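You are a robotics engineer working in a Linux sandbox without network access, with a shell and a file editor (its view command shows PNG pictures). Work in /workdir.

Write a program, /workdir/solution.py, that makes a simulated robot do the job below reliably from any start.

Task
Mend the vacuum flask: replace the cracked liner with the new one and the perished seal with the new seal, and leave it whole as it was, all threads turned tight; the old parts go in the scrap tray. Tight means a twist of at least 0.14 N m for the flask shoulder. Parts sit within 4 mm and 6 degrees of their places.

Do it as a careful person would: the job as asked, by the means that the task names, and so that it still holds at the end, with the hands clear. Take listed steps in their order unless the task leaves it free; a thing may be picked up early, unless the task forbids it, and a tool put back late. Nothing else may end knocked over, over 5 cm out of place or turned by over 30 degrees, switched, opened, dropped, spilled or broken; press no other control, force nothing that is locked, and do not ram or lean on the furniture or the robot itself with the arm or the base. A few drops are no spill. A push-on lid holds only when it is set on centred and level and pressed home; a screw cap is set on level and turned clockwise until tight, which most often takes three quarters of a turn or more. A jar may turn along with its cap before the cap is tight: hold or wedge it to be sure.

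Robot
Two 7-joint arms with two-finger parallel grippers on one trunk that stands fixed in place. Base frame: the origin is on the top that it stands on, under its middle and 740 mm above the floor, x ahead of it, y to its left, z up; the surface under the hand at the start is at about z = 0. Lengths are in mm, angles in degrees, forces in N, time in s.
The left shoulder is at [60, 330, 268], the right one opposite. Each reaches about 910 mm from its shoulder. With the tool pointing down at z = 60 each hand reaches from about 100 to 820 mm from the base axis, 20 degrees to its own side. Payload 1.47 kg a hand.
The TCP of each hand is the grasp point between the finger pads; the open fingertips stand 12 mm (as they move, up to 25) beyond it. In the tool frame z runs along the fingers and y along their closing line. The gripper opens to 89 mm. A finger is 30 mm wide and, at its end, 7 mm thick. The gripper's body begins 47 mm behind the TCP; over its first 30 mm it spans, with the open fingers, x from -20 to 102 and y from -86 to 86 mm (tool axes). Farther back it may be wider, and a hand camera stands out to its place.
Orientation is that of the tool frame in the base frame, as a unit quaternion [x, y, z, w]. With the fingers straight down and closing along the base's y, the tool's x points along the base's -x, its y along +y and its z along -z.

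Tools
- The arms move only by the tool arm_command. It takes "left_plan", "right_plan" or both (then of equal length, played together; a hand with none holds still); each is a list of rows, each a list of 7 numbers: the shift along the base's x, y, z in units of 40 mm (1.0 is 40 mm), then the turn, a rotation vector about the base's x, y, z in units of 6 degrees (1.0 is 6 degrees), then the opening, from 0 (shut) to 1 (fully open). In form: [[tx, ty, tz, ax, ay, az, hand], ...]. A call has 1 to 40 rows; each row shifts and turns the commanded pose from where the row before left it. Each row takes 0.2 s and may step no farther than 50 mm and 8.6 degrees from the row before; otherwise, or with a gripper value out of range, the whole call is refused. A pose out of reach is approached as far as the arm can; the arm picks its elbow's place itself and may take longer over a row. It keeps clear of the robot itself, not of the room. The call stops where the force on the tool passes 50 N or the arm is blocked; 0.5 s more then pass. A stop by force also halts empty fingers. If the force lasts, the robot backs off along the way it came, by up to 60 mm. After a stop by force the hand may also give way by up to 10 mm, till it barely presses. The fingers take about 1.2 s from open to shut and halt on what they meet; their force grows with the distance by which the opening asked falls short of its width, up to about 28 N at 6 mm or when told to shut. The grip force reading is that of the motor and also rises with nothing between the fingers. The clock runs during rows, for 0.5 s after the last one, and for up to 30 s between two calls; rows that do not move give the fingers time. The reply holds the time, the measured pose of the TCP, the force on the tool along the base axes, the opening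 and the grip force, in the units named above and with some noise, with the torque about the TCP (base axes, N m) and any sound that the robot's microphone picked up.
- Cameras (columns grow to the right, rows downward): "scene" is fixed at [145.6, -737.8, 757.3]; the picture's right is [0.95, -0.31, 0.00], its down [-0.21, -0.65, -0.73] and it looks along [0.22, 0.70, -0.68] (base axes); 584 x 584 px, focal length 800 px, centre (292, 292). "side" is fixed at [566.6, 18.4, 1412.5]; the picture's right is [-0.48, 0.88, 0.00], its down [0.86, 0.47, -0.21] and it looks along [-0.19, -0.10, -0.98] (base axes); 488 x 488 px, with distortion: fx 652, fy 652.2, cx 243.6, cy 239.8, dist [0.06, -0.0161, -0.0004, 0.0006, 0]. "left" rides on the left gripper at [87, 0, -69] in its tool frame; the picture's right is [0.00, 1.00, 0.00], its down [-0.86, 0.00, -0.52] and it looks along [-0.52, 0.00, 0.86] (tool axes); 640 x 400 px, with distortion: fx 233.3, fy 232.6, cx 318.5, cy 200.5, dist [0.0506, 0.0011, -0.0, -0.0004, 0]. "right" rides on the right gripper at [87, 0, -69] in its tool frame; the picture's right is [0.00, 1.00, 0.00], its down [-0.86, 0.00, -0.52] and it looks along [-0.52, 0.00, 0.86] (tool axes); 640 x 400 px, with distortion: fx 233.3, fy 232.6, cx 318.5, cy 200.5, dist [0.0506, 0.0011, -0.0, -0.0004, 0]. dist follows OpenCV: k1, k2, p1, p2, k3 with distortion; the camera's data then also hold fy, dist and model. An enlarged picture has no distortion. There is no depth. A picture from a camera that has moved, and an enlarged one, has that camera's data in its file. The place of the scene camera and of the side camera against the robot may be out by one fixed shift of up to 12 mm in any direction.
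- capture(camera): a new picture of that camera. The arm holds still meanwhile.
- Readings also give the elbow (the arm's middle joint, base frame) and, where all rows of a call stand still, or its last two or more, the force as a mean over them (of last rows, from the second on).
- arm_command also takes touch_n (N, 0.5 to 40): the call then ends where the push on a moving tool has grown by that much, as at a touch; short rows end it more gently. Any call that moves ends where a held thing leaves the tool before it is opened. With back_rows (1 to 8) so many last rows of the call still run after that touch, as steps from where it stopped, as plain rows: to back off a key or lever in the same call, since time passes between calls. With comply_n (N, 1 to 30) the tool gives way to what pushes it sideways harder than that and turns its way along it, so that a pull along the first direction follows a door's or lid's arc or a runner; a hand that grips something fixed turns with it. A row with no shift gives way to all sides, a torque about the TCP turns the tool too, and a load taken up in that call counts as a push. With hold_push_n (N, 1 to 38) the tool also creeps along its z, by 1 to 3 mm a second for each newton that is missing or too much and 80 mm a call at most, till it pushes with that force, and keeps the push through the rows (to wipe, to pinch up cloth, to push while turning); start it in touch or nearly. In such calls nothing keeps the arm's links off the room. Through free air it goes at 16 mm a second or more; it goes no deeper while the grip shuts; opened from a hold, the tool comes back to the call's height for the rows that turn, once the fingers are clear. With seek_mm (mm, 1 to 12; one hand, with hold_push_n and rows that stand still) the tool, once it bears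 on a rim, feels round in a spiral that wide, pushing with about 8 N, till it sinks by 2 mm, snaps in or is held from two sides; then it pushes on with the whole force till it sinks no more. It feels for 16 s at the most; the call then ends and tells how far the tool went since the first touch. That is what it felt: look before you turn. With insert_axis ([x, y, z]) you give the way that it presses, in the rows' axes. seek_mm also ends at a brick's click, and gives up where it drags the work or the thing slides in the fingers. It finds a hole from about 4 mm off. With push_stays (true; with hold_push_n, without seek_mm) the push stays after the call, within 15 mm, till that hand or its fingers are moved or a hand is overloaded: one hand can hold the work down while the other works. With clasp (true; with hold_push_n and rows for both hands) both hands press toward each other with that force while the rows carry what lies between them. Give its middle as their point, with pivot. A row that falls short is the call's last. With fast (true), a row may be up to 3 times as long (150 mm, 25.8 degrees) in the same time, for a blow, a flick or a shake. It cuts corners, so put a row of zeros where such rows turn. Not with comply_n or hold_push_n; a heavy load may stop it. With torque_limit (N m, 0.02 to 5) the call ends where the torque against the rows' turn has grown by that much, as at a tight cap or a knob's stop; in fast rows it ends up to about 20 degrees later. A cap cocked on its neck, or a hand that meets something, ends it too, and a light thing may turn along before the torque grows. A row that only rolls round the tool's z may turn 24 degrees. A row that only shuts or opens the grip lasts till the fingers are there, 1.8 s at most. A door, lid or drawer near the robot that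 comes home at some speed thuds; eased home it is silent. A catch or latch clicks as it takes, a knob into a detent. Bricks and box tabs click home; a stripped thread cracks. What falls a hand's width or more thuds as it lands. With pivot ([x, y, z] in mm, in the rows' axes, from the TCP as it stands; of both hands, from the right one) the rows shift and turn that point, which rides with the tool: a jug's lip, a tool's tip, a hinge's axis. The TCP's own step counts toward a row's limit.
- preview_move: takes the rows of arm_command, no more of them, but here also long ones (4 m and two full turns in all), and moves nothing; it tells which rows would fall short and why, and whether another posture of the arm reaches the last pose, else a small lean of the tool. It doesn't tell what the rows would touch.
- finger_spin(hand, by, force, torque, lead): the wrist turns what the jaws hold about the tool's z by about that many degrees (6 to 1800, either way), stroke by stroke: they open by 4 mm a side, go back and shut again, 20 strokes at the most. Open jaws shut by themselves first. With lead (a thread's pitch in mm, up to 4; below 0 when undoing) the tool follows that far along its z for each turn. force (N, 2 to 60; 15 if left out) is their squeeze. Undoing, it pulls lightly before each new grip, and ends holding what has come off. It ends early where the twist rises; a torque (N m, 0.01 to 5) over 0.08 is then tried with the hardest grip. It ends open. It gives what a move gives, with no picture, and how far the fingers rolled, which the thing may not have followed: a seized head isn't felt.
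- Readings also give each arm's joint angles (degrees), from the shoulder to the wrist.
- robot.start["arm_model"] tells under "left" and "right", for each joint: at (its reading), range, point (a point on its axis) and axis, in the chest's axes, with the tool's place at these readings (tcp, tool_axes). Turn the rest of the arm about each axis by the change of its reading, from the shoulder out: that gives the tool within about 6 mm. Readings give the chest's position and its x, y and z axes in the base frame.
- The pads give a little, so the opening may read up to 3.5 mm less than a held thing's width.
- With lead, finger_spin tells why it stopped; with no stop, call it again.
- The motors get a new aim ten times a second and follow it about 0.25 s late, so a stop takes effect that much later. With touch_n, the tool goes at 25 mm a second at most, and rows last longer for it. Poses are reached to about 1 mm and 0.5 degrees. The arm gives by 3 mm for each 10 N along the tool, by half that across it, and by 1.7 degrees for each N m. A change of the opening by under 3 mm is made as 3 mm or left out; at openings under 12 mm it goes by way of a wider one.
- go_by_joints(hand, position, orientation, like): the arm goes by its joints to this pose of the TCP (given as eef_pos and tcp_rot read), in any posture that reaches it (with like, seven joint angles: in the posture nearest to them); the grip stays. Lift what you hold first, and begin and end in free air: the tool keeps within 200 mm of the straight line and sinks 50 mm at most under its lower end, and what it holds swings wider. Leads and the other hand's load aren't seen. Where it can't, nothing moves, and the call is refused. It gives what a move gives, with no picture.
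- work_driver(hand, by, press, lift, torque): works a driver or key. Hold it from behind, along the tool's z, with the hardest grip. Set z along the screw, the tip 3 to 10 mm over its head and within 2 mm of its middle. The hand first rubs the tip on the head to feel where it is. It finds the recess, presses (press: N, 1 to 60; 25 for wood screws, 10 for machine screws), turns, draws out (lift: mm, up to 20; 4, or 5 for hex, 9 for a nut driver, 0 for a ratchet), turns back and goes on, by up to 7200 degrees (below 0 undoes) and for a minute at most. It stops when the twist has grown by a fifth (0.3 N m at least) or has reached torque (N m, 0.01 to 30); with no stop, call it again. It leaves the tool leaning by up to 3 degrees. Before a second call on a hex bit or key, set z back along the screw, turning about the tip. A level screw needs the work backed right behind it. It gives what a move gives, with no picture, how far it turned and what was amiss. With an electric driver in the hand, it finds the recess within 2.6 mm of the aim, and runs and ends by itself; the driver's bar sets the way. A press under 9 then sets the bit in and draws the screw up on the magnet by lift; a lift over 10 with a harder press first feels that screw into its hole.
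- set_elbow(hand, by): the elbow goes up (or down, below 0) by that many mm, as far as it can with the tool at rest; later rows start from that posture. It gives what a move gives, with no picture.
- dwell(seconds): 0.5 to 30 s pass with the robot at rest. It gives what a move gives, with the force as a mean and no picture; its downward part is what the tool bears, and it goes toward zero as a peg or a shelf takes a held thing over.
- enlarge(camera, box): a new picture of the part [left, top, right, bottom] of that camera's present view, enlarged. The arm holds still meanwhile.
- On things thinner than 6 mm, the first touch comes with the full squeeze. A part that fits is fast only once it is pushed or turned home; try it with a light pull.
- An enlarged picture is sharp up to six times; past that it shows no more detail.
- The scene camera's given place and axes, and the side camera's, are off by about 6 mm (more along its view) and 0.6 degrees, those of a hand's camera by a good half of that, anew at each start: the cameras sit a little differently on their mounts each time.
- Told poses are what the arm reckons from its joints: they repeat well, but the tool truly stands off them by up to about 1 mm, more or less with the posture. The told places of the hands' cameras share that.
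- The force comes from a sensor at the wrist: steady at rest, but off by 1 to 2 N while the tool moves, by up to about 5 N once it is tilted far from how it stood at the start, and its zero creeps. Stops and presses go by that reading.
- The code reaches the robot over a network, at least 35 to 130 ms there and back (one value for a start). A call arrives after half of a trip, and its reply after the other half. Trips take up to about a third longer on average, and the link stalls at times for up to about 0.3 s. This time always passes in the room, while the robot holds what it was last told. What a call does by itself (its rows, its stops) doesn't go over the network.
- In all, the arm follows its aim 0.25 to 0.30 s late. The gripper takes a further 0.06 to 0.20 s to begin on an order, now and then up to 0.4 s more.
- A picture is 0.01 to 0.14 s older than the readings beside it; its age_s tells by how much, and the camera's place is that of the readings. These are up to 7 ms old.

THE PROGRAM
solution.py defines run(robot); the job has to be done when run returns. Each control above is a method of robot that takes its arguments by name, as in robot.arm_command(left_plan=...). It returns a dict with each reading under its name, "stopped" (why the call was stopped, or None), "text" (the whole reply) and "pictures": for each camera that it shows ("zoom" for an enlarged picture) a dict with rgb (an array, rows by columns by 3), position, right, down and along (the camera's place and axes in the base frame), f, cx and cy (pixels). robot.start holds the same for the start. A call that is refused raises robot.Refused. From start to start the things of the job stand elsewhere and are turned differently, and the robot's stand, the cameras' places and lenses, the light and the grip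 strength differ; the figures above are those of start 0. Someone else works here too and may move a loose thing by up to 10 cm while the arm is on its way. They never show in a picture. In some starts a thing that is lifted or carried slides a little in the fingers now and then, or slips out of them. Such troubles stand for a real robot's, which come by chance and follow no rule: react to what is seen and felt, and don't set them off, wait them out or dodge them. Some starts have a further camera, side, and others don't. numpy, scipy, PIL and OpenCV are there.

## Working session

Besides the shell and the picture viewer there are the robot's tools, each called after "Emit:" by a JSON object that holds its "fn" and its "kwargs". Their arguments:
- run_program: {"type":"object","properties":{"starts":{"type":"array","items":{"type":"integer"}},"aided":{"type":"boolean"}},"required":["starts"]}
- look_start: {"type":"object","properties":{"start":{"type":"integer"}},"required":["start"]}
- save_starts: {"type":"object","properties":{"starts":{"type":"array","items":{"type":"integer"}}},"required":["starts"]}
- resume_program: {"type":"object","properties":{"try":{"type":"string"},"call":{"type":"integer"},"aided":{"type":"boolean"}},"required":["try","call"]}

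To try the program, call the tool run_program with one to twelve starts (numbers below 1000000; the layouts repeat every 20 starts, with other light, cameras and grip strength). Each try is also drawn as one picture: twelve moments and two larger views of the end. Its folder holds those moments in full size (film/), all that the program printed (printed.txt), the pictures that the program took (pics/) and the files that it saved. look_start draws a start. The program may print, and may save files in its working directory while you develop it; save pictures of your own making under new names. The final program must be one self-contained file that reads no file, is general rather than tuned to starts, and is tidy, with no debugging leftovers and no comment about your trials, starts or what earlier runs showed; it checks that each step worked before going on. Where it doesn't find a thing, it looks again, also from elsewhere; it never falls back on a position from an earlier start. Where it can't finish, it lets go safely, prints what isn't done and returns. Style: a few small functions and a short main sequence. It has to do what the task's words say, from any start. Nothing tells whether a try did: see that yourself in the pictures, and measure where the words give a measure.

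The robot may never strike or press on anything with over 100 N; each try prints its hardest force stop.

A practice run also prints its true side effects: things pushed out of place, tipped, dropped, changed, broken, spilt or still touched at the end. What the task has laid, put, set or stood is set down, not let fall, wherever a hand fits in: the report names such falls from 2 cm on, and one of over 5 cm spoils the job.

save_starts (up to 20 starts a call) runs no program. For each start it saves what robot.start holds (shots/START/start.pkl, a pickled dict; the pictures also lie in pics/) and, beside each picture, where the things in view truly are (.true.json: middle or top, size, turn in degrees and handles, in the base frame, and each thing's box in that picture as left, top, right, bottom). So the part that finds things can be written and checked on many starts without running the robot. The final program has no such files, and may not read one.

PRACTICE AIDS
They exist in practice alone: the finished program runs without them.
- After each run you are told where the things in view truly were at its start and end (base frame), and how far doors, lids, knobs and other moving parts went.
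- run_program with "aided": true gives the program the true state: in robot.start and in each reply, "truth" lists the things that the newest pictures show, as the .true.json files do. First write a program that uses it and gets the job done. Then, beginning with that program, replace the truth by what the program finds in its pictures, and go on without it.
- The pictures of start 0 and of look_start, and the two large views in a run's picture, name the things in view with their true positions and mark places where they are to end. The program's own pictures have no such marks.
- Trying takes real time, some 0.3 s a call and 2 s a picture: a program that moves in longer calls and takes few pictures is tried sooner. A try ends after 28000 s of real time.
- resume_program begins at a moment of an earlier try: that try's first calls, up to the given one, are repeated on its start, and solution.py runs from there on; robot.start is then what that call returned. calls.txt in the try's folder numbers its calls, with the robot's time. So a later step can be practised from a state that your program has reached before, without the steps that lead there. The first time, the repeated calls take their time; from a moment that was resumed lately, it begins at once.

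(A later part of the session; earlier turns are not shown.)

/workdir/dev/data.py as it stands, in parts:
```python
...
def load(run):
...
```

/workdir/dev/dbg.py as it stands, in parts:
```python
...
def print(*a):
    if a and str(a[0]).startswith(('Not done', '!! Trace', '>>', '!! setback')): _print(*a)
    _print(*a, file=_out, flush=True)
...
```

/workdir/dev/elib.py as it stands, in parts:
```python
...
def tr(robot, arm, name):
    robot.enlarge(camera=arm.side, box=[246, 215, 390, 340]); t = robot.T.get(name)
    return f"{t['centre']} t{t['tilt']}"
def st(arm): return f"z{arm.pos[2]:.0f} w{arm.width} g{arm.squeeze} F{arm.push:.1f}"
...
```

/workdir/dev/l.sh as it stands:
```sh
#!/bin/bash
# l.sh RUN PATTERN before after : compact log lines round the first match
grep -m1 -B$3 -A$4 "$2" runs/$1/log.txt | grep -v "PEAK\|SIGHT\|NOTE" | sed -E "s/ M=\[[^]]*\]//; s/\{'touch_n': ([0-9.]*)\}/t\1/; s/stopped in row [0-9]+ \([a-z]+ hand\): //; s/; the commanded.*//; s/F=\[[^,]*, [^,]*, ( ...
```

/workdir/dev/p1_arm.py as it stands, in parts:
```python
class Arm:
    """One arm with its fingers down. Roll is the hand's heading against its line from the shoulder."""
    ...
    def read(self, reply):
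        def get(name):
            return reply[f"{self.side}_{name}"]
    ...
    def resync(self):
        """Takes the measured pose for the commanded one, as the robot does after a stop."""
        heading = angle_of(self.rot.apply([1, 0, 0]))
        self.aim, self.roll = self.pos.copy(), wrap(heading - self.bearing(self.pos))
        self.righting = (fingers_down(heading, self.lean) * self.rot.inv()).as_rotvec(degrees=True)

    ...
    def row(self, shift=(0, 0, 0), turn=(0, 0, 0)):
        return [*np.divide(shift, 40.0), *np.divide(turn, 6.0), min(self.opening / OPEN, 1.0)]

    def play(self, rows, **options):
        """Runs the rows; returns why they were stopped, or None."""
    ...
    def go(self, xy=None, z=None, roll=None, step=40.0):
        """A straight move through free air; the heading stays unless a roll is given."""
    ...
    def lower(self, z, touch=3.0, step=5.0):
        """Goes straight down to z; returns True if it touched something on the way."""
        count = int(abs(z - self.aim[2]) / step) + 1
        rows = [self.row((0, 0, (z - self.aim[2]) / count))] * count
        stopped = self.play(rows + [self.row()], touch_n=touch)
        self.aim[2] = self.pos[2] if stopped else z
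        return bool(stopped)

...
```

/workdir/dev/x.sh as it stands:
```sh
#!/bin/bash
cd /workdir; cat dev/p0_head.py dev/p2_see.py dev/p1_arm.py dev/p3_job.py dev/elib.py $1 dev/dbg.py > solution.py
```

Emit:
{"fn": "run_program", "kwargs": {"starts": [0,1,2,4,8,10,11,12,14,15,18,19], "aided": true}}

```text
start 0: the program ran to its end; ended at 1174 s after 613 calls; force stops 0; side effects: none; picture: runs/053_start0/film.png
truly, at the start (base frame, mm): flask body middle [357.0, -154.0, 68.0], turned -68.0 degrees; new liner middle [419.0, -347.0, 96.0], turned -122.0 degrees; new seal middle [169.0, -246.0, 6.0], turned 30.0 degrees; flask cover middle [348.0, -131.0, 207.0], turned -68.0 degrees; flask shoulder middle [348.0, -131.0, 166.0], turned -68.0 degrees; scrap tray top [383.0, 150.0, 4.0], turned 90.0 degrees; scrap tray middle [383.0, 150.0, 18.0], turned -90.0 degrees; flask leaflet middle [637.0, 69.0, 133.0], turned -84.0 degrees; liner carton middle [419.0, -347.0, 25.0], turned -122.0 degrees
truly, at the end (base frame, mm): flask body middle [369.0, -150.0, 68.0], turned -55.0 degrees; new liner middle [354.0, -131.0, 103.0], turned -96.0 degrees; new seal middle [354.0, -130.0, 192.0], turned 11.0 degrees; pouring ring middle [355.0, -130.0, 211.0], turned -12.0 degrees; cork stopper middle [354.0, -130.0, 207.0], turned 1.0 degrees; flask cover middle [354.0, -130.0, 207.0], turned -71.0 degrees; flask shoulder middle [354.0, -130.0, 166.0], turned -12.0 degrees; cracked liner middle [343.0, 155.0, 97.0], turned -19.0 degrees; perished seal middle [437.0, 156.0, 10.0], turned -46.0 degrees; scrap tray top [383.0, 150.0, 4.0], turned 90.0 degrees; liner carton middle [419.0, -347.0, 25.0], turned -122.0 degrees
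!! setback fit_the_seal the new seal has been moved
!! setback put_the_cover_on the flask cover did not go into its place
!! setback put_the_cover_on the flask cover did not go into its place
!! setback put_the_cover_on the flask cover did not go into its place
!! setback put_the_cover_on the flask cover did not go into its place
!! setback put_the_cover_on the flask cover did not go into its place
!! setback put_the_cover_on the flask cover did not go into its place

start 1: the program ran to its end; ended at 697 s after 349 calls; force stops 0; side effects: none; picture: runs/053_start1/film.png
truly, at the start (base frame, mm): flask body middle [233.0, -90.0, 68.0], turned -86.0 degrees; new liner middle [427.0, -298.0, 96.0], turned -123.0 degrees; new seal middle [451.0, -11.0, 6.0], turned 118.0 degrees; flask cover middle [231.0, -65.0, 207.0], turned -86.0 degrees; flask shoulder middle [231.0, -65.0, 166.0], turned -86.0 degrees; scrap tray top [383.0, 250.0, 4.0], turned 90.0 degrees; liner carton middle [427.0, -298.0, 25.0], turned -123.0 degrees
truly, at the end (base frame, mm): flask body middle [241.0, -81.0, 68.0], turned -67.0 degrees; new liner middle [231.0, -58.0, 103.0], turned -79.0 degrees; new seal middle [231.0, -58.0, 192.0], turned 100.0 degrees; pouring ring middle [231.0, -58.0, 211.0], turned -32.0 degrees; cork stopper middle [231.0, -57.0, 207.0], turned -28.0 degrees; flask cover middle [232.0, -57.0, 207.0], turned -86.0 degrees; flask shoulder middle [232.0, -58.0, 166.0], turned -32.0 degrees; cracked liner middle [341.0, 255.0, 97.0], turned -1.0 degrees; perished seal middle [431.0, 256.0, 10.0], turned 64.0 degrees; scrap tray top [383.0, 250.0, 4.0], turned 90.0 degrees

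start 2: the program ran to its end; ended at 802 s after 415 calls; force stops 0; side effects: none; picture: runs/053_start2/film.png
truly, at the start (base frame, mm): flask body middle [181.0, 50.0, 68.0], turned -130.0 degrees; new liner middle [327.0, -299.0, 96.0], turned -99.0 degrees; new seal middle [323.0, 84.0, 6.0], turned 155.0 degrees; flask cover middle [198.0, 70.0, 207.0], turned -130.0 degrees; flask shoulder middle [198.0, 70.0, 166.0], turned -130.0 degrees; scrap tray top [283.0, 250.0, 4.0], turned 90.0 degrees; scrap tray middle [283.0, 250.0, 18.0], turned -90.0 degrees
truly, at the end (base frame, mm): flask body middle [190.0, 48.0, 68.0], turned -115.0 degrees; new liner middle [201.0, 71.0, 103.0], turned -38.0 degrees; new seal middle [201.0, 72.0, 201.0], turned -119.0 degrees; pouring ring middle [490.0, -184.0, 88.0], turned 50.0 degrees; cork stopper middle [489.0, -184.0, 84.0], turned 49.0 degrees; flask cover middle [316.0, -104.0, 36.0], turned -130.0 degrees; flask shoulder middle [490.0, -184.0, 43.0], turned 50.0 degrees; cracked liner middle [244.0, 250.0, 97.0], turned -75.0 degrees; perished seal middle [336.0, 251.0, 10.0], turned -177.0 degrees; scrap tray top [283.0, 250.0, 4.0], turned 90.0 degrees; scrap tray middle [283.0, 250.0, 18.0], turned -90.0 degrees; flask leaflet middle [518.0, 139.0, 133.0], turned -91.0 degrees
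!! setback scrap_the_seal the left hand was held up on its way (stopped in row 10 (left hand): the arm was blocked (forearm on something outside); the commanded pose is now the measured one)
!! setback fit_the_seal the new seal is not home
!! setback fit_the_seal the new seal is not home
!! setback fit_the_seal the new seal is not home
!! setback fit_the_seal the new seal is not home
!! setback fit_the_seal the new seal is not home
!! setback fit_the_seal the new seal is not home
!! setback fit_the_seal the new seal is not home
!! setback fit_the_seal the new seal is not home
Not done: fit the seal, screw the shoulder on, put the cover on. Reason: the new seal is not home.

start 4: the program ran to its end; ended at 781 s after 399 calls; force stops 0; side effects: none; picture: runs/053_start4/film.png
truly, at the start (base frame, mm): flask body middle [282.0, 94.0, 68.0], turned -149.0 degrees; new liner middle [475.0, -156.0, 96.0], turned -82.0 degrees; new seal middle [188.0, -211.0, 6.0], turned -66.0 degrees; flask cover middle [304.0, 108.0, 207.0], turned -149.0 degrees; flask shoulder middle [304.0, 108.0, 166.0], turned -149.0 degrees; scrap tray top [333.0, 300.0, 4.0], turned 90.0 degrees; scrap tray middle [333.0, 300.0, 18.0], turned -90.0 degrees; flask leaflet middle [587.0, 203.0, 133.0], turned -93.0 degrees; liner carton middle [475.0, -156.0, 25.0], turned -82.0 degrees
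truly, at the end (base frame, mm): flask body middle [287.0, 101.0, 68.0], turned -149.0 degrees; new liner middle [310.0, 115.0, 103.0], turned -62.0 degrees; new seal middle [309.0, 114.0, 192.0], turned -152.0 degrees; pouring ring middle [309.0, 115.0, 211.0], turned -108.0 degrees; cork stopper middle [309.0, 115.0, 207.0], turned -92.0 degrees; flask cover middle [309.0, 115.0, 207.0], turned -149.0 degrees; flask shoulder middle [308.0, 114.0, 166.0], turned -108.0 degrees; cracked liner middle [293.0, 305.0, 97.0], turned -102.0 degrees; perished seal middle [383.0, 307.0, 10.0], turned -157.0 degrees; scrap tray top [333.0, 300.0, 4.0], turned 90.0 degrees

start 8: the program ran to its end; ended at 1057 s after 559 calls; force stops 0; side effects: none; picture: runs/053_start8/film.png
truly, at the start (base frame, mm): flask body middle [356.0, 4.0, 68.0], turned -145.0 degrees; new liner middle [368.0, -280.0, 96.0], turned -68.0 degrees; new seal middle [426.0, -170.0, 6.0], turned -54.0 degrees; flask cover middle [377.0, 18.0, 207.0], turned -145.0 degrees; flask shoulder middle [377.0, 18.0, 166.0], turned -145.0 degrees; scrap tray top [383.0, 250.0, 4.0], turned 90.0 degrees; scrap tray middle [383.0, 250.0, 18.0], turned -90.0 degrees
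truly, at the end (base frame, mm): flask body middle [365.0, 6.0, 68.0], turned -136.0 degrees; new liner middle [385.0, 24.0, 103.0], turned -38.0 degrees; new seal middle [384.0, 24.0, 192.0], turned -39.0 degrees; flask cover middle [384.0, 23.0, 207.0], turned -143.0 degrees; flask shoulder middle [383.0, 23.0, 166.0], turned -96.0 degrees; cracked liner middle [344.0, 254.0, 97.0], turned -94.0 degrees; perished seal middle [435.0, 256.0, 10.0], turned 147.0 degrees; scrap tray top [383.0, 250.0, 4.0], turned 90.0 degrees; liner carton middle [368.0, -280.0, 25.0], turned -68.0 degrees; flask leaflet middle [642.0, 92.0, 133.0], turned -89.0 degrees
!! setback put_the_cover_on the flask cover did not go into its place
!! setback put_the_cover_on the flask cover did not go into its place
!! setback put_the_cover_on the flask cover did not go into its place
!! setback put_the_cover_on the flask cover did not go into its place
!! setback put_the_cover_on the flask cover did not go into its place
!! setback put_the_cover_on the flask cover did not go into its place
!! setback put_the_cover_on the flask cover did not go into its place

start 10: the program ran to its end; ended at 874 s after 445 calls; force stops 0; side effects: none; picture: runs/053_start10/film.png
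truly, at the start (base frame, mm): flask body middle [315.0, 77.0, 68.0], turned -48.0 degrees; new liner middle [474.0, -163.0, 96.0], turned -120.0 degrees; new seal middle [476.0, 110.0, 6.0], turned -42.0 degrees; flask cover middle [298.0, 96.0, 207.0], turned -48.0 degrees; flask shoulder middle [298.0, 96.0, 166.0], turned -48.0 degrees; scrap tray top [383.0, 350.0, 4.0], turned 90.0 degrees; scrap tray middle [383.0, 350.0, 18.0], turned -90.0 degrees; liner carton middle [474.0, -163.0, 25.0], turned -120.0 degrees; flask leaflet middle [635.0, 298.0, 133.0], turned -85.0 degrees
truly, at the end (base frame, mm): flask body middle [319.0, 91.0, 68.0], turned -33.0 degrees; new liner middle [298.0, 105.0, 103.0], turned -89.0 degrees; new seal middle [297.0, 105.0, 192.0], turned -39.0 degrees; flask cover middle [297.0, 105.0, 207.0], turned -42.0 degrees; flask shoulder middle [298.0, 104.0, 166.0], turned -1.0 degrees; cracked liner middle [341.0, 356.0, 97.0], turned 29.0 degrees; perished seal middle [431.0, 354.0, 10.0], turned -34.0 degrees; scrap tray top [383.0, 350.0, 4.0], turned 90.0 degrees
!! setback fit_the_seal the new seal has been moved
!! setback put_the_cover_on the flask cover did not go into its place

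start 11: the program ran to its end; ended at 663 s after 345 calls; force stops 0; side effects: none; picture: runs/053_start11/film.png
truly, at the start (base frame, mm): flask body middle [386.0, -223.0, 68.0], turned -94.0 degrees; new liner middle [519.0, -374.0, 96.0], turned -52.0 degrees; new seal middle [393.0, -413.0, 6.0], turned -67.0 degrees; flask cover middle [387.0, -198.0, 207.0], turned -94.0 degrees; flask shoulder middle [387.0, -198.0, 166.0], turned -94.0 degrees; scrap tray top [383.0, 150.0, 4.0], turned 90.0 degrees; scrap tray middle [383.0, 150.0, 18.0], turned -90.0 degrees; liner carton middle [519.0, -374.0, 25.0], turned -52.0 degrees
truly, at the end (base frame, mm): flask body middle [390.0, -223.0, 68.0], turned -99.0 degrees; new liner middle [394.0, -199.0, 103.0], turned -42.0 degrees; new seal middle [394.0, -198.0, 192.0], turned 48.0 degrees; flask cover middle [395.0, -198.0, 207.0], turned -94.0 degrees; flask shoulder middle [394.0, -198.0, 166.0], turned -56.0 degrees; cracked liner middle [340.0, 160.0, 97.0], turned -42.0 degrees; scrap tray top [383.0, 150.0, 4.0], turned 90.0 degrees; liner carton middle [519.0, -374.0, 25.0], turned -52.0 degrees

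start 12: the program ran to its end; ended at 1220 s after 606 calls; force stops 0; side effects: none; picture: runs/053_start12/film.png
truly, at the start (base frame, mm): flask body middle [349.0, -80.0, 68.0], turned -110.0 degrees; new liner middle [530.0, -273.0, 96.0], turned -89.0 degrees; new seal middle [374.0, -228.0, 6.0], turned 31.0 degrees; flask cover middle [357.0, -56.0, 207.0], turned -110.0 degrees; flask shoulder middle [357.0, -56.0, 166.0], turned -110.0 degrees; scrap tray top [383.0, 250.0, 4.0], turned 90.0 degrees; scrap tray middle [383.0, 250.0, 18.0], turned -90.0 degrees; flask leaflet middle [642.0, 239.0, 133.0], turned -84.0 degrees
truly, at the end (base frame, mm): flask body middle [364.0, -77.0, 68.0], turned -92.0 degrees; new liner middle [366.0, -51.0, 103.0], turned -63.0 degrees; new seal middle [365.0, -51.0, 192.0], turned 25.0 degrees; pouring ring middle [365.0, -51.0, 211.0], turned -53.0 degrees; cork stopper middle [366.0, -51.0, 207.0], turned -34.0 degrees; flask cover middle [170.0, 21.0, 36.0], turned -50.0 degrees; flask shoulder middle [364.0, -51.0, 166.0], turned -53.0 degrees; cracked liner middle [346.0, 256.0, 97.0], turned -48.0 degrees; perished seal middle [434.0, 255.0, 10.0], turned -94.0 degrees; scrap tray top [383.0, 250.0, 4.0], turned 90.0 degrees; scrap tray middle [383.0, 250.0, 18.0], turned -90.0 degrees
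!! setback scrap_the_seal the left hand was held up on its way (stopped in row 9 (left hand): the arm was blocked (forearm on something outside); the commanded pose is now the measured one)
!! setback scrap_the_liner the left hand was held up on its way (stopped in row 8 (left hand): the arm was blocked (forearm on something outside); the commanded pose is now the measured one)
!! setback put_the_cover_on the flask cover did not go into its place
!! setback put_the_cover_on the flask cover did not go into its place
!! setback put_the_cover_on the flask cover did not go into its place
!! setback put_the_cover_on the flask cover did not go into its place
!! setback put_the_cover_on the flask cover did not go into its place
!! setback put_the_cover_on the flask cover did not go into its place
!! setback put_the_cover_on the flask cover did not go into its place
!! setback put_the_cover_on the flask cover did not go into its place
Not done: put the cover on. Reason: the flask cover did not go into its place.

start 14: the program ran to its end; ended at 934 s after 499 calls; force stops 0; side effects: none; picture: runs/053_start14/film.png
truly, at the start (base frame, mm): flask body middle [395.0, -136.0, 68.0], turned -39.0 degrees; new liner middle [391.0, -330.0, 96.0], turned -80.0 degrees; new seal middle [233.0, -150.0, 6.0], turned -101.0 degrees; flask cover middle [375.0, -120.0, 207.0], turned -39.0 degrees; flask shoulder middle [375.0, -120.0, 166.0], turned -39.0 degrees; scrap tray top [333.0, 200.0, 4.0], turned 90.0 degrees; flask leaflet middle [560.0, 206.0, 133.0], turned -90.0 degrees; scrap tray middle [333.0, 200.0, 18.0], turned -90.0 degrees; liner carton middle [391.0, -330.0, 25.0], turned -80.0 degrees
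truly, at the end (base frame, mm): flask body middle [399.0, -125.0, 68.0], turned -30.0 degrees; new liner middle [378.0, -113.0, 103.0], turned -54.0 degrees; new seal middle [377.0, -113.0, 192.0], turned 36.0 degrees; pouring ring middle [377.0, -113.0, 211.0], turned 12.0 degrees; cork stopper middle [377.0, -113.0, 207.0], turned 23.0 degrees; flask cover middle [377.0, -113.0, 207.0], turned -39.0 degrees; flask shoulder middle [377.0, -113.0, 166.0], turned 12.0 degrees; cracked liner middle [286.0, 204.0, 97.0], turned 15.0 degrees; perished seal middle [375.0, 204.0, 10.0], turned -116.0 degrees; scrap tray top [333.0, 200.0, 4.0], turned 90.0 degrees; liner carton middle [390.0, -330.0, 25.0], turned -80.0 degrees
!! setback fit_the_seal the new seal does not sit level
!! setback put_the_cover_on the flask cover did not go into its place

start 15: the program ran to its end; ended at 753 s after 373 calls; force stops 0; side effects: none; picture: runs/053_start15/film.png
truly, at the start (base frame, mm): flask body middle [273.0, -32.0, 68.0], turned -65.0 degrees; new liner middle [420.0, -300.0, 96.0], turned -127.0 degrees; new seal middle [315.0, -181.0, 6.0], turned -11.0 degrees; flask cover middle [262.0, -9.0, 207.0], turned -65.0 degrees; flask shoulder middle [262.0, -9.0, 166.0], turned -65.0 degrees; scrap tray top [383.0, 250.0, 4.0], turned 90.0 degrees; liner carton middle [420.0, -300.0, 25.0], turned -127.0 degrees
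truly, at the end (base frame, mm): flask body middle [278.0, -22.0, 68.0], turned -53.0 degrees; new liner middle [263.0, -1.0, 103.0], turned -74.0 degrees; new seal middle [263.0, -1.0, 192.0], turned -13.0 degrees; pouring ring middle [263.0, -1.0, 211.0], turned -10.0 degrees; cork stopper middle [263.0, -1.0, 207.0], turned -1.0 degrees; flask cover middle [262.0, -1.0, 207.0], turned -63.0 degrees; flask shoulder middle [263.0, -2.0, 166.0], turned -10.0 degrees; cracked liner middle [344.0, 256.0, 97.0], turned 4.0 degrees; perished seal middle [434.0, 256.0, 10.0], turned -25.0 degrees; scrap tray top [383.0, 250.0, 4.0], turned 90.0 degrees
!! setback put_the_cover_on the flask cover did not go into its place

start 18: the program ran to its end; ended at 944 s after 494 calls; force stops 0; side effects: none; picture: runs/053_start18/film.png
truly, at the start (base frame, mm): flask body middle [360.0, -105.0, 68.0], turned -89.0 degrees; new liner middle [510.0, -203.0, 96.0], turned -65.0 degrees; new seal middle [415.0, -320.0, 6.0], turned -124.0 degrees; flask cover middle [359.0, -79.0, 207.0], turned -89.0 degrees; flask shoulder middle [359.0, -79.0, 166.0], turned -89.0 degrees; scrap tray top [383.0, 250.0, 4.0], turned 90.0 degrees
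truly, at the end (base frame, mm): flask body middle [369.0, -101.0, 68.0], turned -72.0 degrees; new liner middle [362.0, -76.0, 103.0], turned -43.0 degrees; new seal middle [25.0, -545.0, 21.0], turned -123.0 degrees; flask cover middle [179.0, 31.0, 36.0], turned -38.0 degrees; flask shoulder middle [369.0, -450.0, 43.0], turned 140.0 degrees; cracked liner middle [345.0, 254.0, 97.0], turned -29.0 degrees; perished seal middle [430.0, 255.0, 10.0], turned -65.0 degrees; scrap tray top [383.0, 250.0, 4.0], turned 90.0 degrees; liner carton middle [510.0, -203.0, 25.0], turned -65.0 degrees
!! setback scrap_the_seal the left hand was held up on its way (stopped in row 10 (left hand): the arm was blocked (forearm on something outside); the commanded pose is now the measured one)
!! setback scrap_the_liner the left hand was held up on its way (stopped in row 9 (left hand): the arm was blocked (forearm on something outside); the commanded pose is now the measured one)
!! setback fit_the_seal the right hand was held up on its way (stopped in row 8 (right hand): the held thing left the tool; the commanded pose is now the measured one)
!! setback fit_the_seal the new seal was not found
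!! setback fit_the_seal the new seal was not found
!! setback fit_the_seal the new seal was not found
!! setback fit_the_seal the new seal was not found
!! setback fit_the_seal the new seal was not found
!! setback fit_the_seal the new seal was not found
!! setback fit_the_seal the new seal was not found
Not done: fit the seal, screw the shoulder on, put the cover on. Reason: the new seal was not found.

start 19: the program ran to its end; ended at 928 s after 460 calls; force stops 0; side effects: none; picture: runs/053_start19/film.png
truly, at the start (base frame, mm): flask body middle [374.0, -107.0, 68.0], turned -85.0 degrees; new liner middle [275.0, -258.0, 96.0], turned -90.0 degrees; new seal middle [256.0, 4.0, 6.0], turned -4.0 degrees; flask cover middle [372.0, -82.0, 207.0], turned -85.0 degrees; flask shoulder middle [372.0, -82.0, 166.0], turned -85.0 degrees; scrap tray top [283.0, 250.0, 4.0], turned 90.0 degrees; flask leaflet middle [530.0, 234.0, 133.0], turned -92.0 degrees; liner carton middle [275.0, -258.0, 25.0], turned -90.0 degrees
truly, at the end (base frame, mm): flask body middle [384.0, -105.0, 68.0], turned -82.0 degrees; new liner middle [380.0, -79.0, 103.0], turned -100.0 degrees; new seal middle [380.0, -80.0, 192.0], turned -138.0 degrees; flask cover middle [381.0, -80.0, 207.0], turned -81.0 degrees; flask shoulder middle [380.0, -80.0, 166.0], turned -37.0 degrees; cracked liner middle [246.0, 253.0, 97.0], turned -38.0 degrees; perished seal middle [336.0, 259.0, 10.0], turned 15.0 degrees; scrap tray top [283.0, 250.0, 4.0], turned 90.0 degrees; liner carton middle [275.0, -258.0, 25.0], turned -90.0 degrees
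!! setback scrap_the_seal the left hand was held up on its way (stopped in row 12 (left hand): the arm was blocked (forearm on something outside); the commanded pose is now the measured one)
!! setback scrap_the_liner the left hand was held up on its way (stopped in row 9 (left hand): the arm was blocked (forearm on something outside); the commanded pose is now the measured one)
!! setback put_the_cover_on the flask cover did not go into its place
```

```bash
cd /workdir; W=170 dev/l.sh 053_start12 "setback put_the_cover" 22 3; echo; W=170 dev/l.sh 053_start15 "setback put_the_cover" 8 0; echo;  W=190 dev/l.sh 053_start12 "setback scrap_the_seal" 14 8
```

```text
379 r 12  p=[156.0,-5.1,313.3] h=50 F-0.3 w=58.4 g=20.2 j=[48,-30,20,129,10,80,14]
380 r 12  p=[302.8,-0.4,336.8] h=-40 F-0.3 w=58.4 g=20.4 j=[24,-15,26,113,7,81,87]
381 r enlarge locate:flask shoulder
T flask cover [302.0,0.0,326.0] yaw 161.0 tilt 0 [290.0,362.0]
382 r 23  p=[427.8,-103.5,336.6] h=140 F-0.3 w=58.4 g=20.3 j=[32,-9,-1,109,0,80,-108]
383 r enlarge locate:flask shoulder
T flask cover [428.0,-104.0,326.0] yaw -19.0 tilt 0 [290.0,362.0]
LOCATED flask shoulder [366.36,-51.45] err [ 2.4 -0.5] cam [5.7,1.52,-0.12,0.39]
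384 r 13  p=[366.2,-50.6,312.7] h=40 F-0.6 w=58.4 g=20.7 j=[27,-13,13,116,3,76,-1]
385 r 2  p=[366.5,-51.2,307.6] h=40 F-0.5 w=58.4 g=20.3 j=[27,-13,13,117,3,76,0]
386 r 18 t2.5 p=[366.6,-51.4,253.9] h=40 F-0.4 w=58.4 g=20.5 j=[27,-12,14,125,3,67,0] STOP the force on the tool changed by as much as was asked
!! setback put_the_cover_on the flask cover did not go into its place
387 r 1  p=[366.7,-51.2,254.1] h=40 F-0.39 w=58.4 g=20.6 j=[27,-12,14,125,3,67,0]

325 r enlarge locate:flask shoulder
T flask cover [346.0,-33.0,325.0] yaw 35.0 tilt 0 [289.0,361.0]
LOCATED flask shoulder [262.13,-1.48] err [-0.9  0.5] cam [-1.25,1.66,-0.23,0.86]
326 r 13  p=[262.3,-1.4,312.1] h=60 F-0.6 w=57.6 g=24.9 j=[58,-18,1,121,0,77,-2]
327 r 2  p=[261.4,-1.1,308.0] h=60 F-0.6 w=57.6 g=25.4 j=[58,-18,1,122,0,76,-2]
328 r 18 t2.5 p=[261.9,-1.0,253.7] h=60 F-0.3 w=57.6 g=24.8 j=[60,-17,-1,130,0,67,-1] STOP the force on the tool changed by as much as was asked
!! setback put_the_cover_on the flask cover did not go into its place

95 l 3  p=[361.6,-52.4,205.8] h=-50 F-0.18 w=42.4 g=0.5 j=[-60,-14,107,115,15,62,-10]
96 l 6  p=[361.9,-53.2,214.1] h=-50 F-0.15 w=42.4 g=0.6 j=[-59,-13,106,114,14,63,-9]
PULL 42.0 214.1 42.4 0.6 -0.2
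97 l 3  p=[361.9,-53.2,214.0] h=-50 F-0.11 w=37.6 g=0.4 j=[-59,-13,106,114,14,63,-9]
98 l 6  p=[361.7,-52.6,222.6] h=-50 F-0.14 w=38.0 g=0.4 j=[-58,-12,105,113,13,64,-8]
PULL 38 222.6 38.0 0.4 -0.2
99 l 3  p=[362.1,-53.0,223.4] h=-50 F1.62 w=21.2 g=21.1 j=[-58,-12,105,113,13,64,-8]
100 l 6  p=[361.7,-52.8,230.9] h=-50 F-0.06 w=21.2 g=21.1 j=[-57,-12,104,112,12,65,-8]
PULL 0 230.9 21.2 21.1 -0.2
101 l 3  p=[361.7,-52.7,230.9] h=-50 F-0.05 w=21.2 g=20.7 j=[-57,-12,104,112,12,65,-8]
102 l 7  p=[361.7,-52.6,245.9] h=-50 F-0.24 w=21.2 g=21.3 j=[-55,-10,103,111,11,67,-7]
103 l 4  p=[361.3,-53.0,300.1] h=-50 F-0.5 w=21.2 g=21.7 j=[-53,-6,102,103,6,75,-3]
104 l 9  p=[427.9,217.6,302.5] h=-51 F-0.2 w=21.2 g=20.8 j=[-88,42,125,122,-34,86,-3] STOP the arm was blocked (forearm on something outside)
!! setback scrap_the_seal the left hand was held up on its way (the arm was blocked (forearm on something outside)
105 l 1  p=[427.9,217.6,302.5] h=-51 F-0.09 w=21.2 g=21.0 j=[-88,42,125,122,-34,86,-3]
106 l 16  p=[480.0,90.3,299.4] h=60 F0.0 w=21.2 g=20.8 j=[-85,-2,114,104,2,75,88]
107 l 10  p=[480.1,90.4,50.1] h=60 F0.1 w=21.2 g=20.5 j=[-104,-28,133,124,31,41,68]
108 l 5 t2.5 p=[479.9,90.6,33.9] h=60 F0.1 w=21.2 g=20.8 j=[-105,-30,135,124,34,40,66]
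```

```bash
cd /workdir && for r in runs/053_*; do echo $r $(grep -h "GAUGE\|LAY\|CANT" $r/log.txt | sed 's/GAUGE new //; s/^ *//' | head -9 | tr '\n' '|'); done; grep -h -A1 set_elbow runs/053_start12/log.txt | cut -c1-220 | head -20
```

```text
runs/053_start0 liner 120 0.87 [-0.57, -0.18]|liner 30 0.43 [0.03, -0.13]|liner 120 1.09 [-0.59, -0.32]|liner 30 0.44 [-0.28, 0.35]|seal -30 -0.07 [0.0, 0.0]|LAY [-0.11, -0.29] [-0.1, -0.06] 221.4|CANT 0.19 29.0|
runs/053_start1 liner -30 -0.5 [-0.14, -0.24]|liner 60 -0.96 [0.84, -0.36]|seal -20 -0.21 [0.0, 0.0]|LAY [0.47, -0.36] [0.09, 0.15] 222.6|CANT 0.19 24.0|
runs/053_start10 liner -130 0.81 [0.63, -0.79]|liner -40 1.74 [0.87, 0.9]|seal -40 0.09 [0.0, 0.1]|liner -130 0.72 [0.28, -0.43]|liner -40 1.74 [1.5, 1.45]|seal -120 0.4 [0.0, 0.0]|LAY [-0.14, -0.32] [0.34, -0.29] 223.0|CANT 1.18 -24.0|CANT 0.15 65.0|
runs/053_start11 liner 110 -0.95 [0.31, 0.29]|liner 20 0.27 [0.04, 0.11]|seal -30 0.81 [0.0, 0.0]|LAY [-0.41, 0.69] [0.02, 0.01] 222.2|CANT 0.21 53.0|
runs/053_start12 liner 130 0.23 [0.1, 0.01]|liner 40 0.56 [-0.14, 0.33]|seal -60 -0.13 [0.0, 0.1]|LAY [-0.0, 0.36] [-0.19, -0.16] 222.2|CANT 0.51 12.0|
runs/053_start14 liner 120 -0.38 [0.94, 0.64]|liner 30 -1.0 [0.29, -0.0]|seal 160 0.08 [0.0, 0.1]|LAY [-0.08, -0.13] [-0.66, -0.38] 221.6|CANT 1.69 -146.0|CANT 1.84 -153.0|CANT 1.87 -154.0|liner 120 -0.55 [0.31, 0.23]|liner 30 -1.15 [0.76, -1.06]|
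runs/053_start15 liner -30 0.71 [0.16, 0.26]|liner 60 -0.48 [0.7, -0.24]|seal -40 0.63 [0.0, 0.0]|LAY [0.15, 0.77] [0.13, 0.22] 222.0|CANT 0.21 42.0|
runs/053_start18 liner 130 -1.19 [0.42, 0.49]|liner 40 -0.51 [-0.15, 0.03]|seal 40 0.4 [-0.1, 0.0]|liner 130 -1.36 [0.87, 0.97]|liner 40 -0.43 [0.37, -0.4]|liner 130 -1.29 [0.81, 0.78]|liner 40 -0.64 [0.68, -0.55]|liner 130 -0.99 [0.57, 0.65]|liner 40 -0.33 [0.34, -0.27]|
runs/053_start19 liner -50 -0.58 [-0.4, -0.49]|liner 40 0.37 [-0.31, 0.36]|seal 90 0.51 [-0.1, 0.0]|LAY [0.28, 0.16] [-0.46, -0.39] 222.4|CANT 0.02 -112.0|
runs/053_start2 liner 160 -1.1 [0.29, 1.42]|liner 70 0.95 [-0.78, 0.35]|seal -60 0.24 [0.1, 0.0]|LAY [-0.24, -0.1] [0.03, 0.1] 222.7|CANT 0.47 30.0|CANT 0.44 14.0|CANT 0.45 19.0|CANT 0.43 19.0|CANT 0.39 17.0|
runs/053_start4 liner 150 -1.05 [0.48, 0.94]|liner 60 -0.48 [0.08, -0.14]|seal 0 -0.18 [0.0, 0.1]|LAY [-0.26, -0.22] [0.0, 0.0] 221.6|CANT 0.29 -39.0|
runs/053_start8 liner -40 0.58 [0.12, 0.16]|liner 50 0.48 [-0.58, 0.55]|seal -70 -0.11 [0.0, 0.0]|LAY [0.22, -0.19] [0.1, 0.12] 221.8|CANT 0.17 -19.0|
  12   27.5 r set_elbow {'by': 300} p=[339.0, -200.1, 429.5] h=25 F=[-0.2, 0.2, -0.1] M=[-0.03, -0.04, 0.0] w=88.8 g=0.1 j=[42, -30, -11, 110, -5, 99, 7]
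      NOTE ['right hand out of reach, approached as far as the arm can: row 1']
--
 115  252.9 l set_elbow {'by': 300} p=[340.0, 199.9, 430.0] h=-25 F=[-0.5, 0.2, -0.1] M=[-0.03, -0.07, 0.01] w=76.4 g=0.0 j=[-132, 30, 165, 110, -8, 99, 9]
      NOTE ['left hand out of reach, approached as far as the arm can: row 1', 'hardest press of base, trunk or arm so far: 86 N', 'stops so far: 1']
--
 144  316.5 l set_elbow {'by': 300} p=[399.9, 314.8, 430.2] h=80 F=[-0.7, 0.1, 0.0] M=[-0.01, -0.1, 0.0] w=60.0 g=0.1 j=[-32, -26, 24, 106, 10, 98, 71]
      NOTE ['left hand out of reach, approached as far as the arm can: row 1', 'hardest press of base, trunk or arm so far: 86 N', 'stops so far: 1']
--
 165  359.9 l set_elbow {'by': 300} p=[470.2, 96.1, 299.2] h=-140 F=[-0.5, -0.1, -1.5] M=[0.0, -0.07, 0.0] w=35.6 g=20.8 j=[-62, 12, 98, 106, -13, 76, -100]
      NOTE ['left hand out of reach, approached as far as the arm can: row 1', 'hardest press of base, trunk or arm so far: 97 N', 'stops so far: 2']
--
 174  375.9 l set_elbow {'by': 300} p=[339.5, 199.9, 430.0] h=-25 F=[-0.6, 0.0, 0.3] M=[-0.01, -0.09, 0.01] w=68.0 g=0.0 j=[-123, 32, 160, 110, -11, 100, 13]
      NOTE ['left hand out of reach, approached as far as the arm can: row 1', 'hardest press of base, trunk or arm so far: 97 N', 'stops so far: 2']
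--
 192  412.1 l set_elbow {'by': 300} p=[344.5, 254.4, 300.3] h=-10 F=[-0.4, -0.1, -1.5] M=[0.01, -0.07, 0.0] w=35.6 g=21.0 j=[-9, -39, 18, 137, 11, 81, -7]
      NOTE ['left hand out of reach, approached as far as the arm can: row 1', 'hardest press of base, trunk or arm so far: 97 N', 'stops so far: 2']
--
 200  425.3 l set_elbow {'by': 300} p=[258.1, 268.0, 299.4] h=-10 F=[-0.2, -0.3, 0.1] M=[0.04, -0.04, 0.0] w=52.0 g=0.1 j=[5, -56, 7, 147, 6, 89, -1]
      NOTE ['left hand out of reach, approached as far as the arm can: row 1', 'hardest press of base, trunk or arm so far: 97 N', 'stops so far: 2']
```

```bash
cd /workdir && grep -E "^ +[0-9]+ +[0-9.]+ l " runs/053_start12/log.txt | sed -E "s/ F=.* j=/ j=/; s/STOP.*/STOP/; s/ +/ /g" | sed -n '1,22p;36,70p' | cut -c1-110; python3 - <<'E'
import pickle,glob
f=sorted(glob.glob('/workdir/shots/*/start.pkl'))[0]
s=pickle.load(open(f,'rb'))
print(s['arm_model'])
E
```

```text
 1 3.5 l go_by_joints p=[420.4, 330.5, 739.5] h=-0 j=[1, -12, -1, 51, 0, 101, 0]
 78 180.1 l go_by_joints p=[339.6, 199.9, 429.2] h=-25 j=[-6, -32, 20, 110, 10, 100, -12]
 79 182.7 l 10 p=[375.0, 196.5, 430.3] h=-100 j=[11, -23, 8, 106, 3, 97, -81]
 81 188.0 l 23 p=[394.8, 315.2, 429.8] h=80 j=[-31, -27, 23, 106, 10, 98, 71]
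 83 191.4 l 13 p=[282.7, -98.5, 300.6] h=30 j=[-35, -12, 91, 104, 12, 77, 83]
 85 196.8 l 23 p=[434.9, -13.0, 300.4] h=-150 j=[-79, -12, 116, 98, 11, 77, -116]
 87 200.2 l 13 p=[361.6, -52.8, 300.4] h=-50 j=[-53, -6, 102, 103, 6, 75, -3]
 88 201.6 l 4 p=[361.8, -52.0, 227.7] h=-50 j=[-57, -12, 104, 113, 13, 65, -8]
 89 204.1 l 9 {'touch_n': 3.0} p=[361.6, -52.8, 189.4] h=-50 j=[-61, -16, 108, 116, 18, 60, -12]
 90 205.9 l 3 p=[361.5, -52.9, 189.4] h=-50 j=[-61, -16, 108, 116, 18, 60, -12]
 91 207.1 l 3 p=[361.5, -52.9, 189.4] h=-50 j=[-61, -16, 108, 116, 18, 60, -12]
 92 208.9 l 6 p=[361.6, -52.9, 197.2] h=-50 j=[-61, -15, 108, 116, 16, 60, -10]
 93 210.2 l 3 p=[361.6, -52.8, 197.2] h=-50 j=[-61, -15, 108, 116, 16, 60, -10]
 94 212.0 l 6 p=[361.6, -52.4, 205.8] h=-50 j=[-60, -14, 107, 115, 15, 62, -10]
 95 213.2 l 3 p=[361.6, -52.4, 205.8] h=-50 j=[-60, -14, 107, 115, 15, 62, -10]
 96 215.1 l 6 p=[361.9, -53.2, 214.1] h=-50 j=[-59, -13, 106, 114, 14, 63, -9]
 97 216.5 l 3 p=[361.9, -53.2, 214.0] h=-50 j=[-59, -13, 106, 114, 14, 63, -9]
 98 218.3 l 6 p=[361.7, -52.6, 222.6] h=-50 j=[-58, -12, 105, 113, 13, 64, -8]
 99 220.1 l 3 p=[362.1, -53.0, 223.4] h=-50 j=[-58, -12, 105, 113, 13, 64, -8]
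 100 222.0 l 6 p=[361.7, -52.8, 230.9] h=-50 j=[-57, -12, 104, 112, 12, 65, -8]
 101 223.2 l 3 p=[361.7, -52.7, 230.9] h=-50 j=[-57, -12, 104, 112, 12, 65, -8]
 102 225.2 l 7 p=[361.7, -52.6, 245.9] h=-50 j=[-55, -10, 103, 111, 11, 67, -7]
 116 256.6 l go_by_joints p=[340.0, 199.9, 429.6] h=-25 j=[-6, -31, 20, 110, 10, 100, -12]
 117 259.2 l 10 p=[379.0, 196.4, 430.1] h=-100 j=[11, -22, 9, 105, 3, 97, -81]
 119 264.6 l 23 p=[401.8, 315.0, 429.7] h=80 j=[-29, -25, 22, 106, 9, 98, 72]
 121 267.5 l 10 p=[425.8, 21.5, 300.4] h=50 j=[-17, 0, 57, 105, 0, 75, 90]
 123 272.9 l 23 p=[536.0, 160.7, 300.8] h=-130 j=[-30, 8, 54, 99, -7, 76, -105]
 125 278.5 l 24 p=[480.5, 91.1, 300.6] h=60 j=[-14, 1, 45, 104, -1, 75, 91]
 126 281.1 l 10 p=[480.6, 91.3, 41.9] h=60 j=[-8, 25, 38, 124, -25, 38, 108]
 128 282.9 l 5 {'touch_n': 3.0} p=[480.6, 90.8, 25.3] h=60 j=[-8, 28, 38, 124, -29, 37, 110]
 129 284.9 l 3 p=[480.3, 91.3, 26.1] h=60 j=[-8, 28, 38, 124, -29, 36, 110]
 130 286.9 l 7 p=[480.6, 91.3, 40.0] h=60 j=[-9, 26, 39, 124, -27, 38, 109]
 131 290.0 l 12 p=[480.9, 91.2, 300.3] h=60 j=[-16, 1, 46, 104, -1, 75, 91]
 132 293.6 l 15 p=[434.4, 255.4, 300.3] h=-50 j=[-14, -20, 21, 124, 8, 75, -46]
 133 296.0 l 9 p=[434.5, 255.3, 84.7] h=-50 j=[-13, -2, 25, 146, 2, 36, -40]
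 134 298.9 l 11 {'touch_n': 2.5} p=[434.4, 255.4, 37.1] h=-50 j=[-13, 6, 23, 147, -5, 27, -35]
 135 300.6 l 10 {'touch_n': 1.5} p=[434.1, 255.4, 30.1] h=-50 j=[-13, 8, 23, 147, -7, 26, -34] STOP
 136 302.4 l 3 p=[434.1, 255.4, 30.0] h=-50 j=[-13, 8, 23, 147, -7, 26, -34]
 137 303.7 l 3 p=[434.7, 255.2, 61.0] h=-50 j=[-13, 2, 24, 147, -1, 32, -38]
 138 306.5 l 11 p=[434.7, 254.9, 300.3] h=-50 j=[-11, -20, 19, 124, 7, 75, -44]
 139 307.9 l 4 p=[375.9, 321.4, 300.1] h=-50 j=[-14, -33, 12, 134, 7, 78, -55]
 141 310.1 l 7 p=[379.6, 195.8, 430.7] h=-100 j=[2, -23, 15, 105, 6, 97, -84]
 143 315.4 l 23 p=[400.1, 314.5, 430.5] h=80 j=[-42, -28, 30, 105, 14, 100, 67]
 144 316.5 l set_elbow {'by': 300} p=[399.9, 314.8, 430.2] h=80 j=[-32, -26, 24, 106, 10, 98, 71]
 146 320.1 l 14 p=[340.0, 200.6, 430.2] h=-25 j=[-1, -31, 16, 110, 8, 99, -10]
 147 321.0 l go_by_joints p=[340.3, 200.1, 430.0] h=-25 j=[-4, -31, 19, 110, 9, 100, -12]
 148 323.8 l 10 p=[379.8, 195.2, 429.8] h=-100 j=[11, -22, 9, 105, 3, 97, -81]
 150 329.1 l 23 p=[398.9, 314.3, 429.7] h=80 j=[-29, -26, 22, 106, 9, 98, 72]
 152 332.5 l 13 p=[285.0, -99.8, 300.9] h=30 j=[-37, -10, 94, 104, 10, 76, 85]
 154 337.9 l 23 p=[434.9, -7.1, 300.5] h=-150 j=[-78, -11, 114, 99, 10, 77, -116]
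 156 341.2 l 13 p=[360.3, -54.2, 300.2] h=-50 j=[-52, -7, 100, 103, 7, 75, -4]
 157 342.7 l 4 p=[360.8, -53.6, 225.5] h=-50 j=[-58, -12, 105, 113, 13, 64, -8]
 158 345.1 l 9 {'touch_n': 3.0} p=[361.1, -53.5, 189.0] h=-50 j=[-61, -16, 108, 116, 18, 59, -11]
 159 346.9 l 3 p=[361.1, -53.6, 189.0] h=-50 j=[-61, -16, 108, 116, 18, 59, -11]
 160 348.9 l 7 p=[361.2, -54.2, 204.6] h=-50 j=[-59, -14, 107, 115, 16, 62, -10]
 161 351.0 l 7 p=[361.0, -53.1, 344.4] h=-50 j=[-54, -7, 101, 96, 7, 83, -4]
 162 353.5 l 9 p=[348.6, 188.4, 346.3] h=-19 j=[-88, 48, 139, 124, -30, 95, 40] STOP
{'left': {'at': [46.68, -13.94, -8.76, 100.3, -2.15, 93.48, -141.94], 'range': [[-175.0, 175.0], [-116.0, 118.0], [-175.0, 175.0], [-3.0, 181.0], [-175.0, 175.0], [-95.0, 178.0], [-175.0, 175.0]], 'point': [[60.0, 330.0, 0.0], [60.0, 330.0, 0.0], [11.6, 381.4, 284.4], [51.9, 350.2, 296.9], [319.2, 144.6, 395.0], [319.2, 144.6, 395.0], [379.1, 97.8, 298.0]], 'axis': [[0.0, 0.0, -1.0], [0.7276, 0.686, 0.0], [0.1652, -0.1753, -0.9706], [0.6177, 0.7856, -0.0367], [-0.786, 0.6152, -0.0607], [0.6163, 0.7875, 0.0007], [-0.0005, -0.0005, 1.0]], 'slides': [False, False, False, False, False, False, False], 'tcp': [379.2, 97.9, 148.2], 'tool_axes': [[-1.0, -0.0002, -0.0005], [-0.0002, 1.0, 0.0005], [0.0005, 0.0005, -1.0]]}, 'right': {'at': [61.36, -46.38, -21.58, 116.33, -16.22, 107.35, -138.73], 'range': [[-175.0, 175.0], [-116.0, 118.0], [-175.0, 175.0], [-3.0, 181.0], [-175.0, 175.0], [-95.0, 178.0], [-175.0, 175.0]], 'point': [[60.0, -330.0, 0.0], [60.0, -330.0, 0.0], [-41.7, -516.2, 202.2], [-8.6, -495.9, 237.5], [235.2, -311.5, 410.4], [235.2, -311.5, 410.4], [292.4, -261.6, 313.4]], 'axis': [[0.0, 0.0, 1.0], [-0.8776, 0.4793, 0.0], [-0.347, -0.6354, 0.6898], [-0.6945, 0.6684, 0.2663], [0.7189, 0.6283, 0.2975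], [-0.658, 0.753, -0.0004], [-0.0003, -0.0007, -1.0]], 'slides': [False, False, False, False, False, False, False], 'tcp': [292.3, -261.7, 163.6], 'tool_axes': [[-1.0, 0.0021, 0.0003], [0.0021, 1.0, -0.0007], [-0.0003, -0.0007, -1.0]]}}
```

View /workdir/runs/053_start12/film.png

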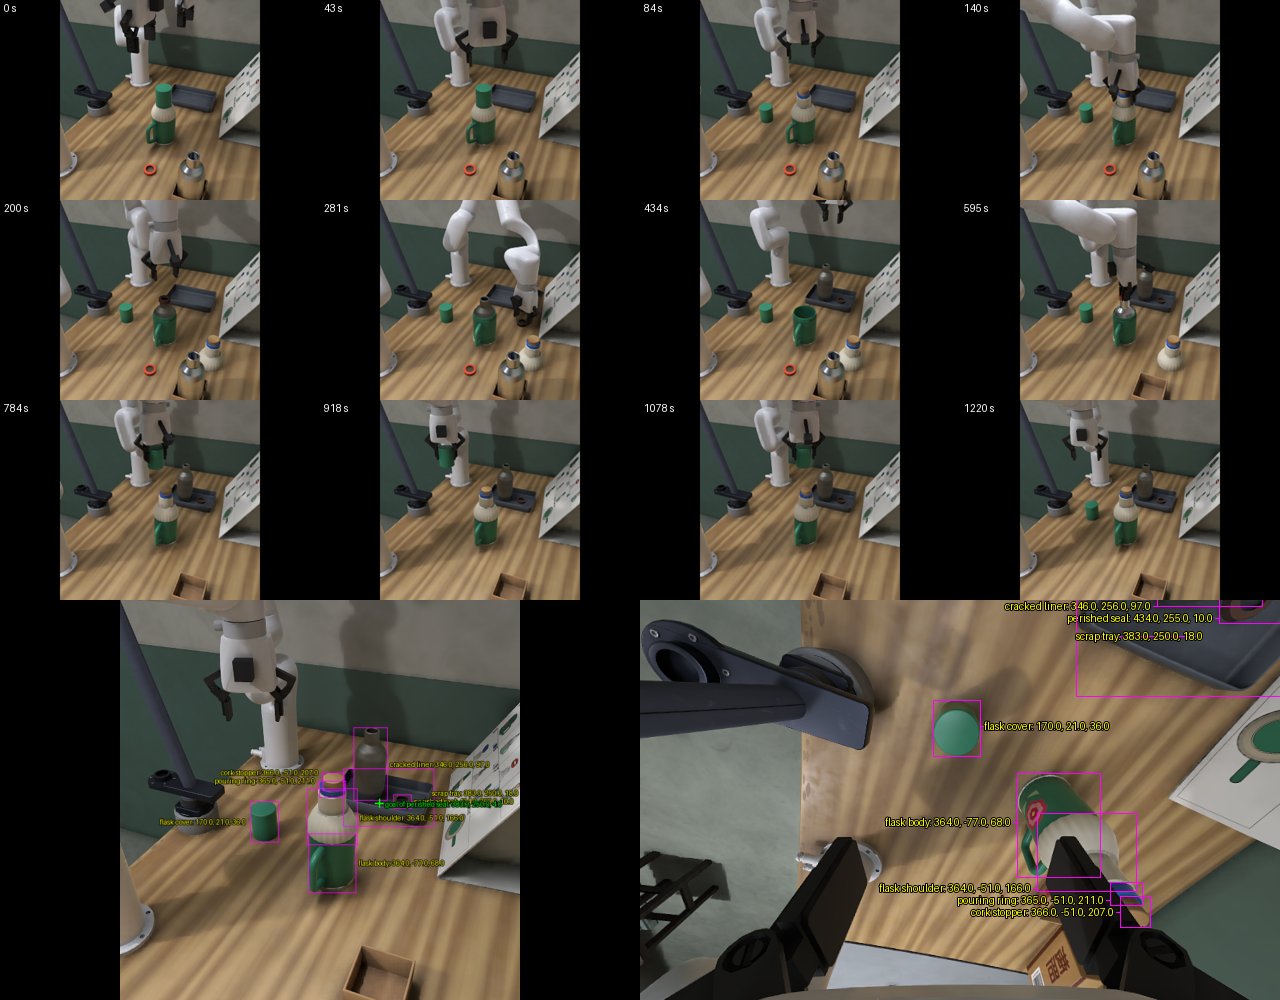

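```bash
cd /workdir && cat > dev/e14.py <<'E'


def run(robot):
    arm = Arm(robot, 'right'); arm.opening = 0; xy = arm.pos[:2].copy()
    for off in ([0, 0], [2.5, 0], [-3, 0], [0, 3], [-1, -3]):
        arm.go(z=262); arm.go(xy + off); m0 = robot.last['right_moment']
        t = arm.lower(230, 2.5); z0 = arm.pos[2]
        arm.play([arm.row()] * 4, hold_push_n=4); m1 = robot.last['right_moment']
        print('>>', off, t, z0, 'M', np.subtract(m1, m0) * 1000, st(arm))
        r = robot.arm_command(right_plan=[arm.row()] * 3, hold_push_n=8, seek_mm=4)
        arm.read(r); arm.resync()
        print('>>   ', arm.pos - np.r_[xy, 0], st(arm), r['stopped'], tr(robot, arm, 'flask cover'), robot.T.get('flask body', {}).get('centre'))
E
dev/x.sh dev/e14.py; sed -n '384,390p' runs/053_start12/calls.txt | cut -c1-150
```

```text
384 792.4 s arm_command
385 793.5 s arm_command
386 796.7 s arm_command
387 797.5 s arm_command
388 799.0 s arm_command
389 801.6 s arm_command
390 804.3 s arm_command
```

Emit:
{"fn": "resume_program", "kwargs": {"try": "053_start12", "call": 385, "aided": true}}

```text
start 12: the program ran to its end; ended at 848 s after 16 calls; force stops 0; side effects: flask cup is still touched; picture: runs/054_start12/film.png
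truly, at the start (base frame, mm): flask body middle [349.0, -80.0, 68.0], turned -110.0 degrees; new liner middle [530.0, -273.0, 96.0], turned -89.0 degrees; new seal middle [374.0, -228.0, 6.0], turned 31.0 degrees; flask cover middle [357.0, -56.0, 207.0], turned -110.0 degrees; flask shoulder middle [357.0, -56.0, 166.0], turned -110.0 degrees; scrap tray top [383.0, 250.0, 4.0], turned 90.0 degrees; scrap tray middle [383.0, 250.0, 18.0], turned -90.0 degrees; flask leaflet middle [642.0, 239.0, 133.0], turned -84.0 degrees
truly, at the end (base frame, mm): flask body middle [368.0, -79.0, 68.0], turned -86.0 degrees; new liner middle [368.0, -53.0, 103.0], turned -58.0 degrees; new seal middle [366.0, -54.0, 192.0], turned 31.0 degrees; flask cover middle [362.0, -52.0, 247.0], turned -118.0 degrees; flask shoulder middle [366.0, -54.0, 167.0], turned -48.0 degrees; cracked liner middle [346.0, 256.0, 97.0], turned -48.0 degrees; perished seal middle [434.0, 255.0, 10.0], turned -94.0 degrees; scrap tray top [383.0, 250.0, 4.0], turned 90.0 degrees; liner carton middle [530.0, -273.0, 25.0], turned -89.0 degrees; scrap tray middle [383.0, 250.0, 18.0], turned -90.0 degrees; flask leaflet middle [642.0, 239.0, 133.0], turned -84.0 degrees
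>> [0, 0] True 253.7 M [-10.   0.   0.] z248 w58.4 g21.0 F-0.1
>>    [  0.4   1.  216.9] z217 w58.4 g19.8 F6.7 None [367.0, -51.0, 207.0] t0 [367.0, -78.0, 68.0]
>> [2.5, 0] True 253.4 M [10. 50.  0.] z249 w58.4 g20.1 F0.9
>>    [ -0.9  -1.4 216.5] z216 w58.4 g20.4 F6.8 None [365.0, -53.0, 207.0] t0 [369.0, -79.0, 68.0]
!! Trace Traceback (most recent call last):
  File "solution.py", line 1127, in run
    _run(spy)
    ~~~~^^^^^
  File "solution.py", line 1028, in run
    arm.go(z=262); arm.go(xy + off); m0 = robot.last['right_moment']
    ~~~~~~^^^^^^^
  File "solution.py", line 364, in go
    raise Setback(f"the {self.side} hand was held up on its way ({stopped})")
<run_path>.Setback: the right hand was held up on its way (None)
```

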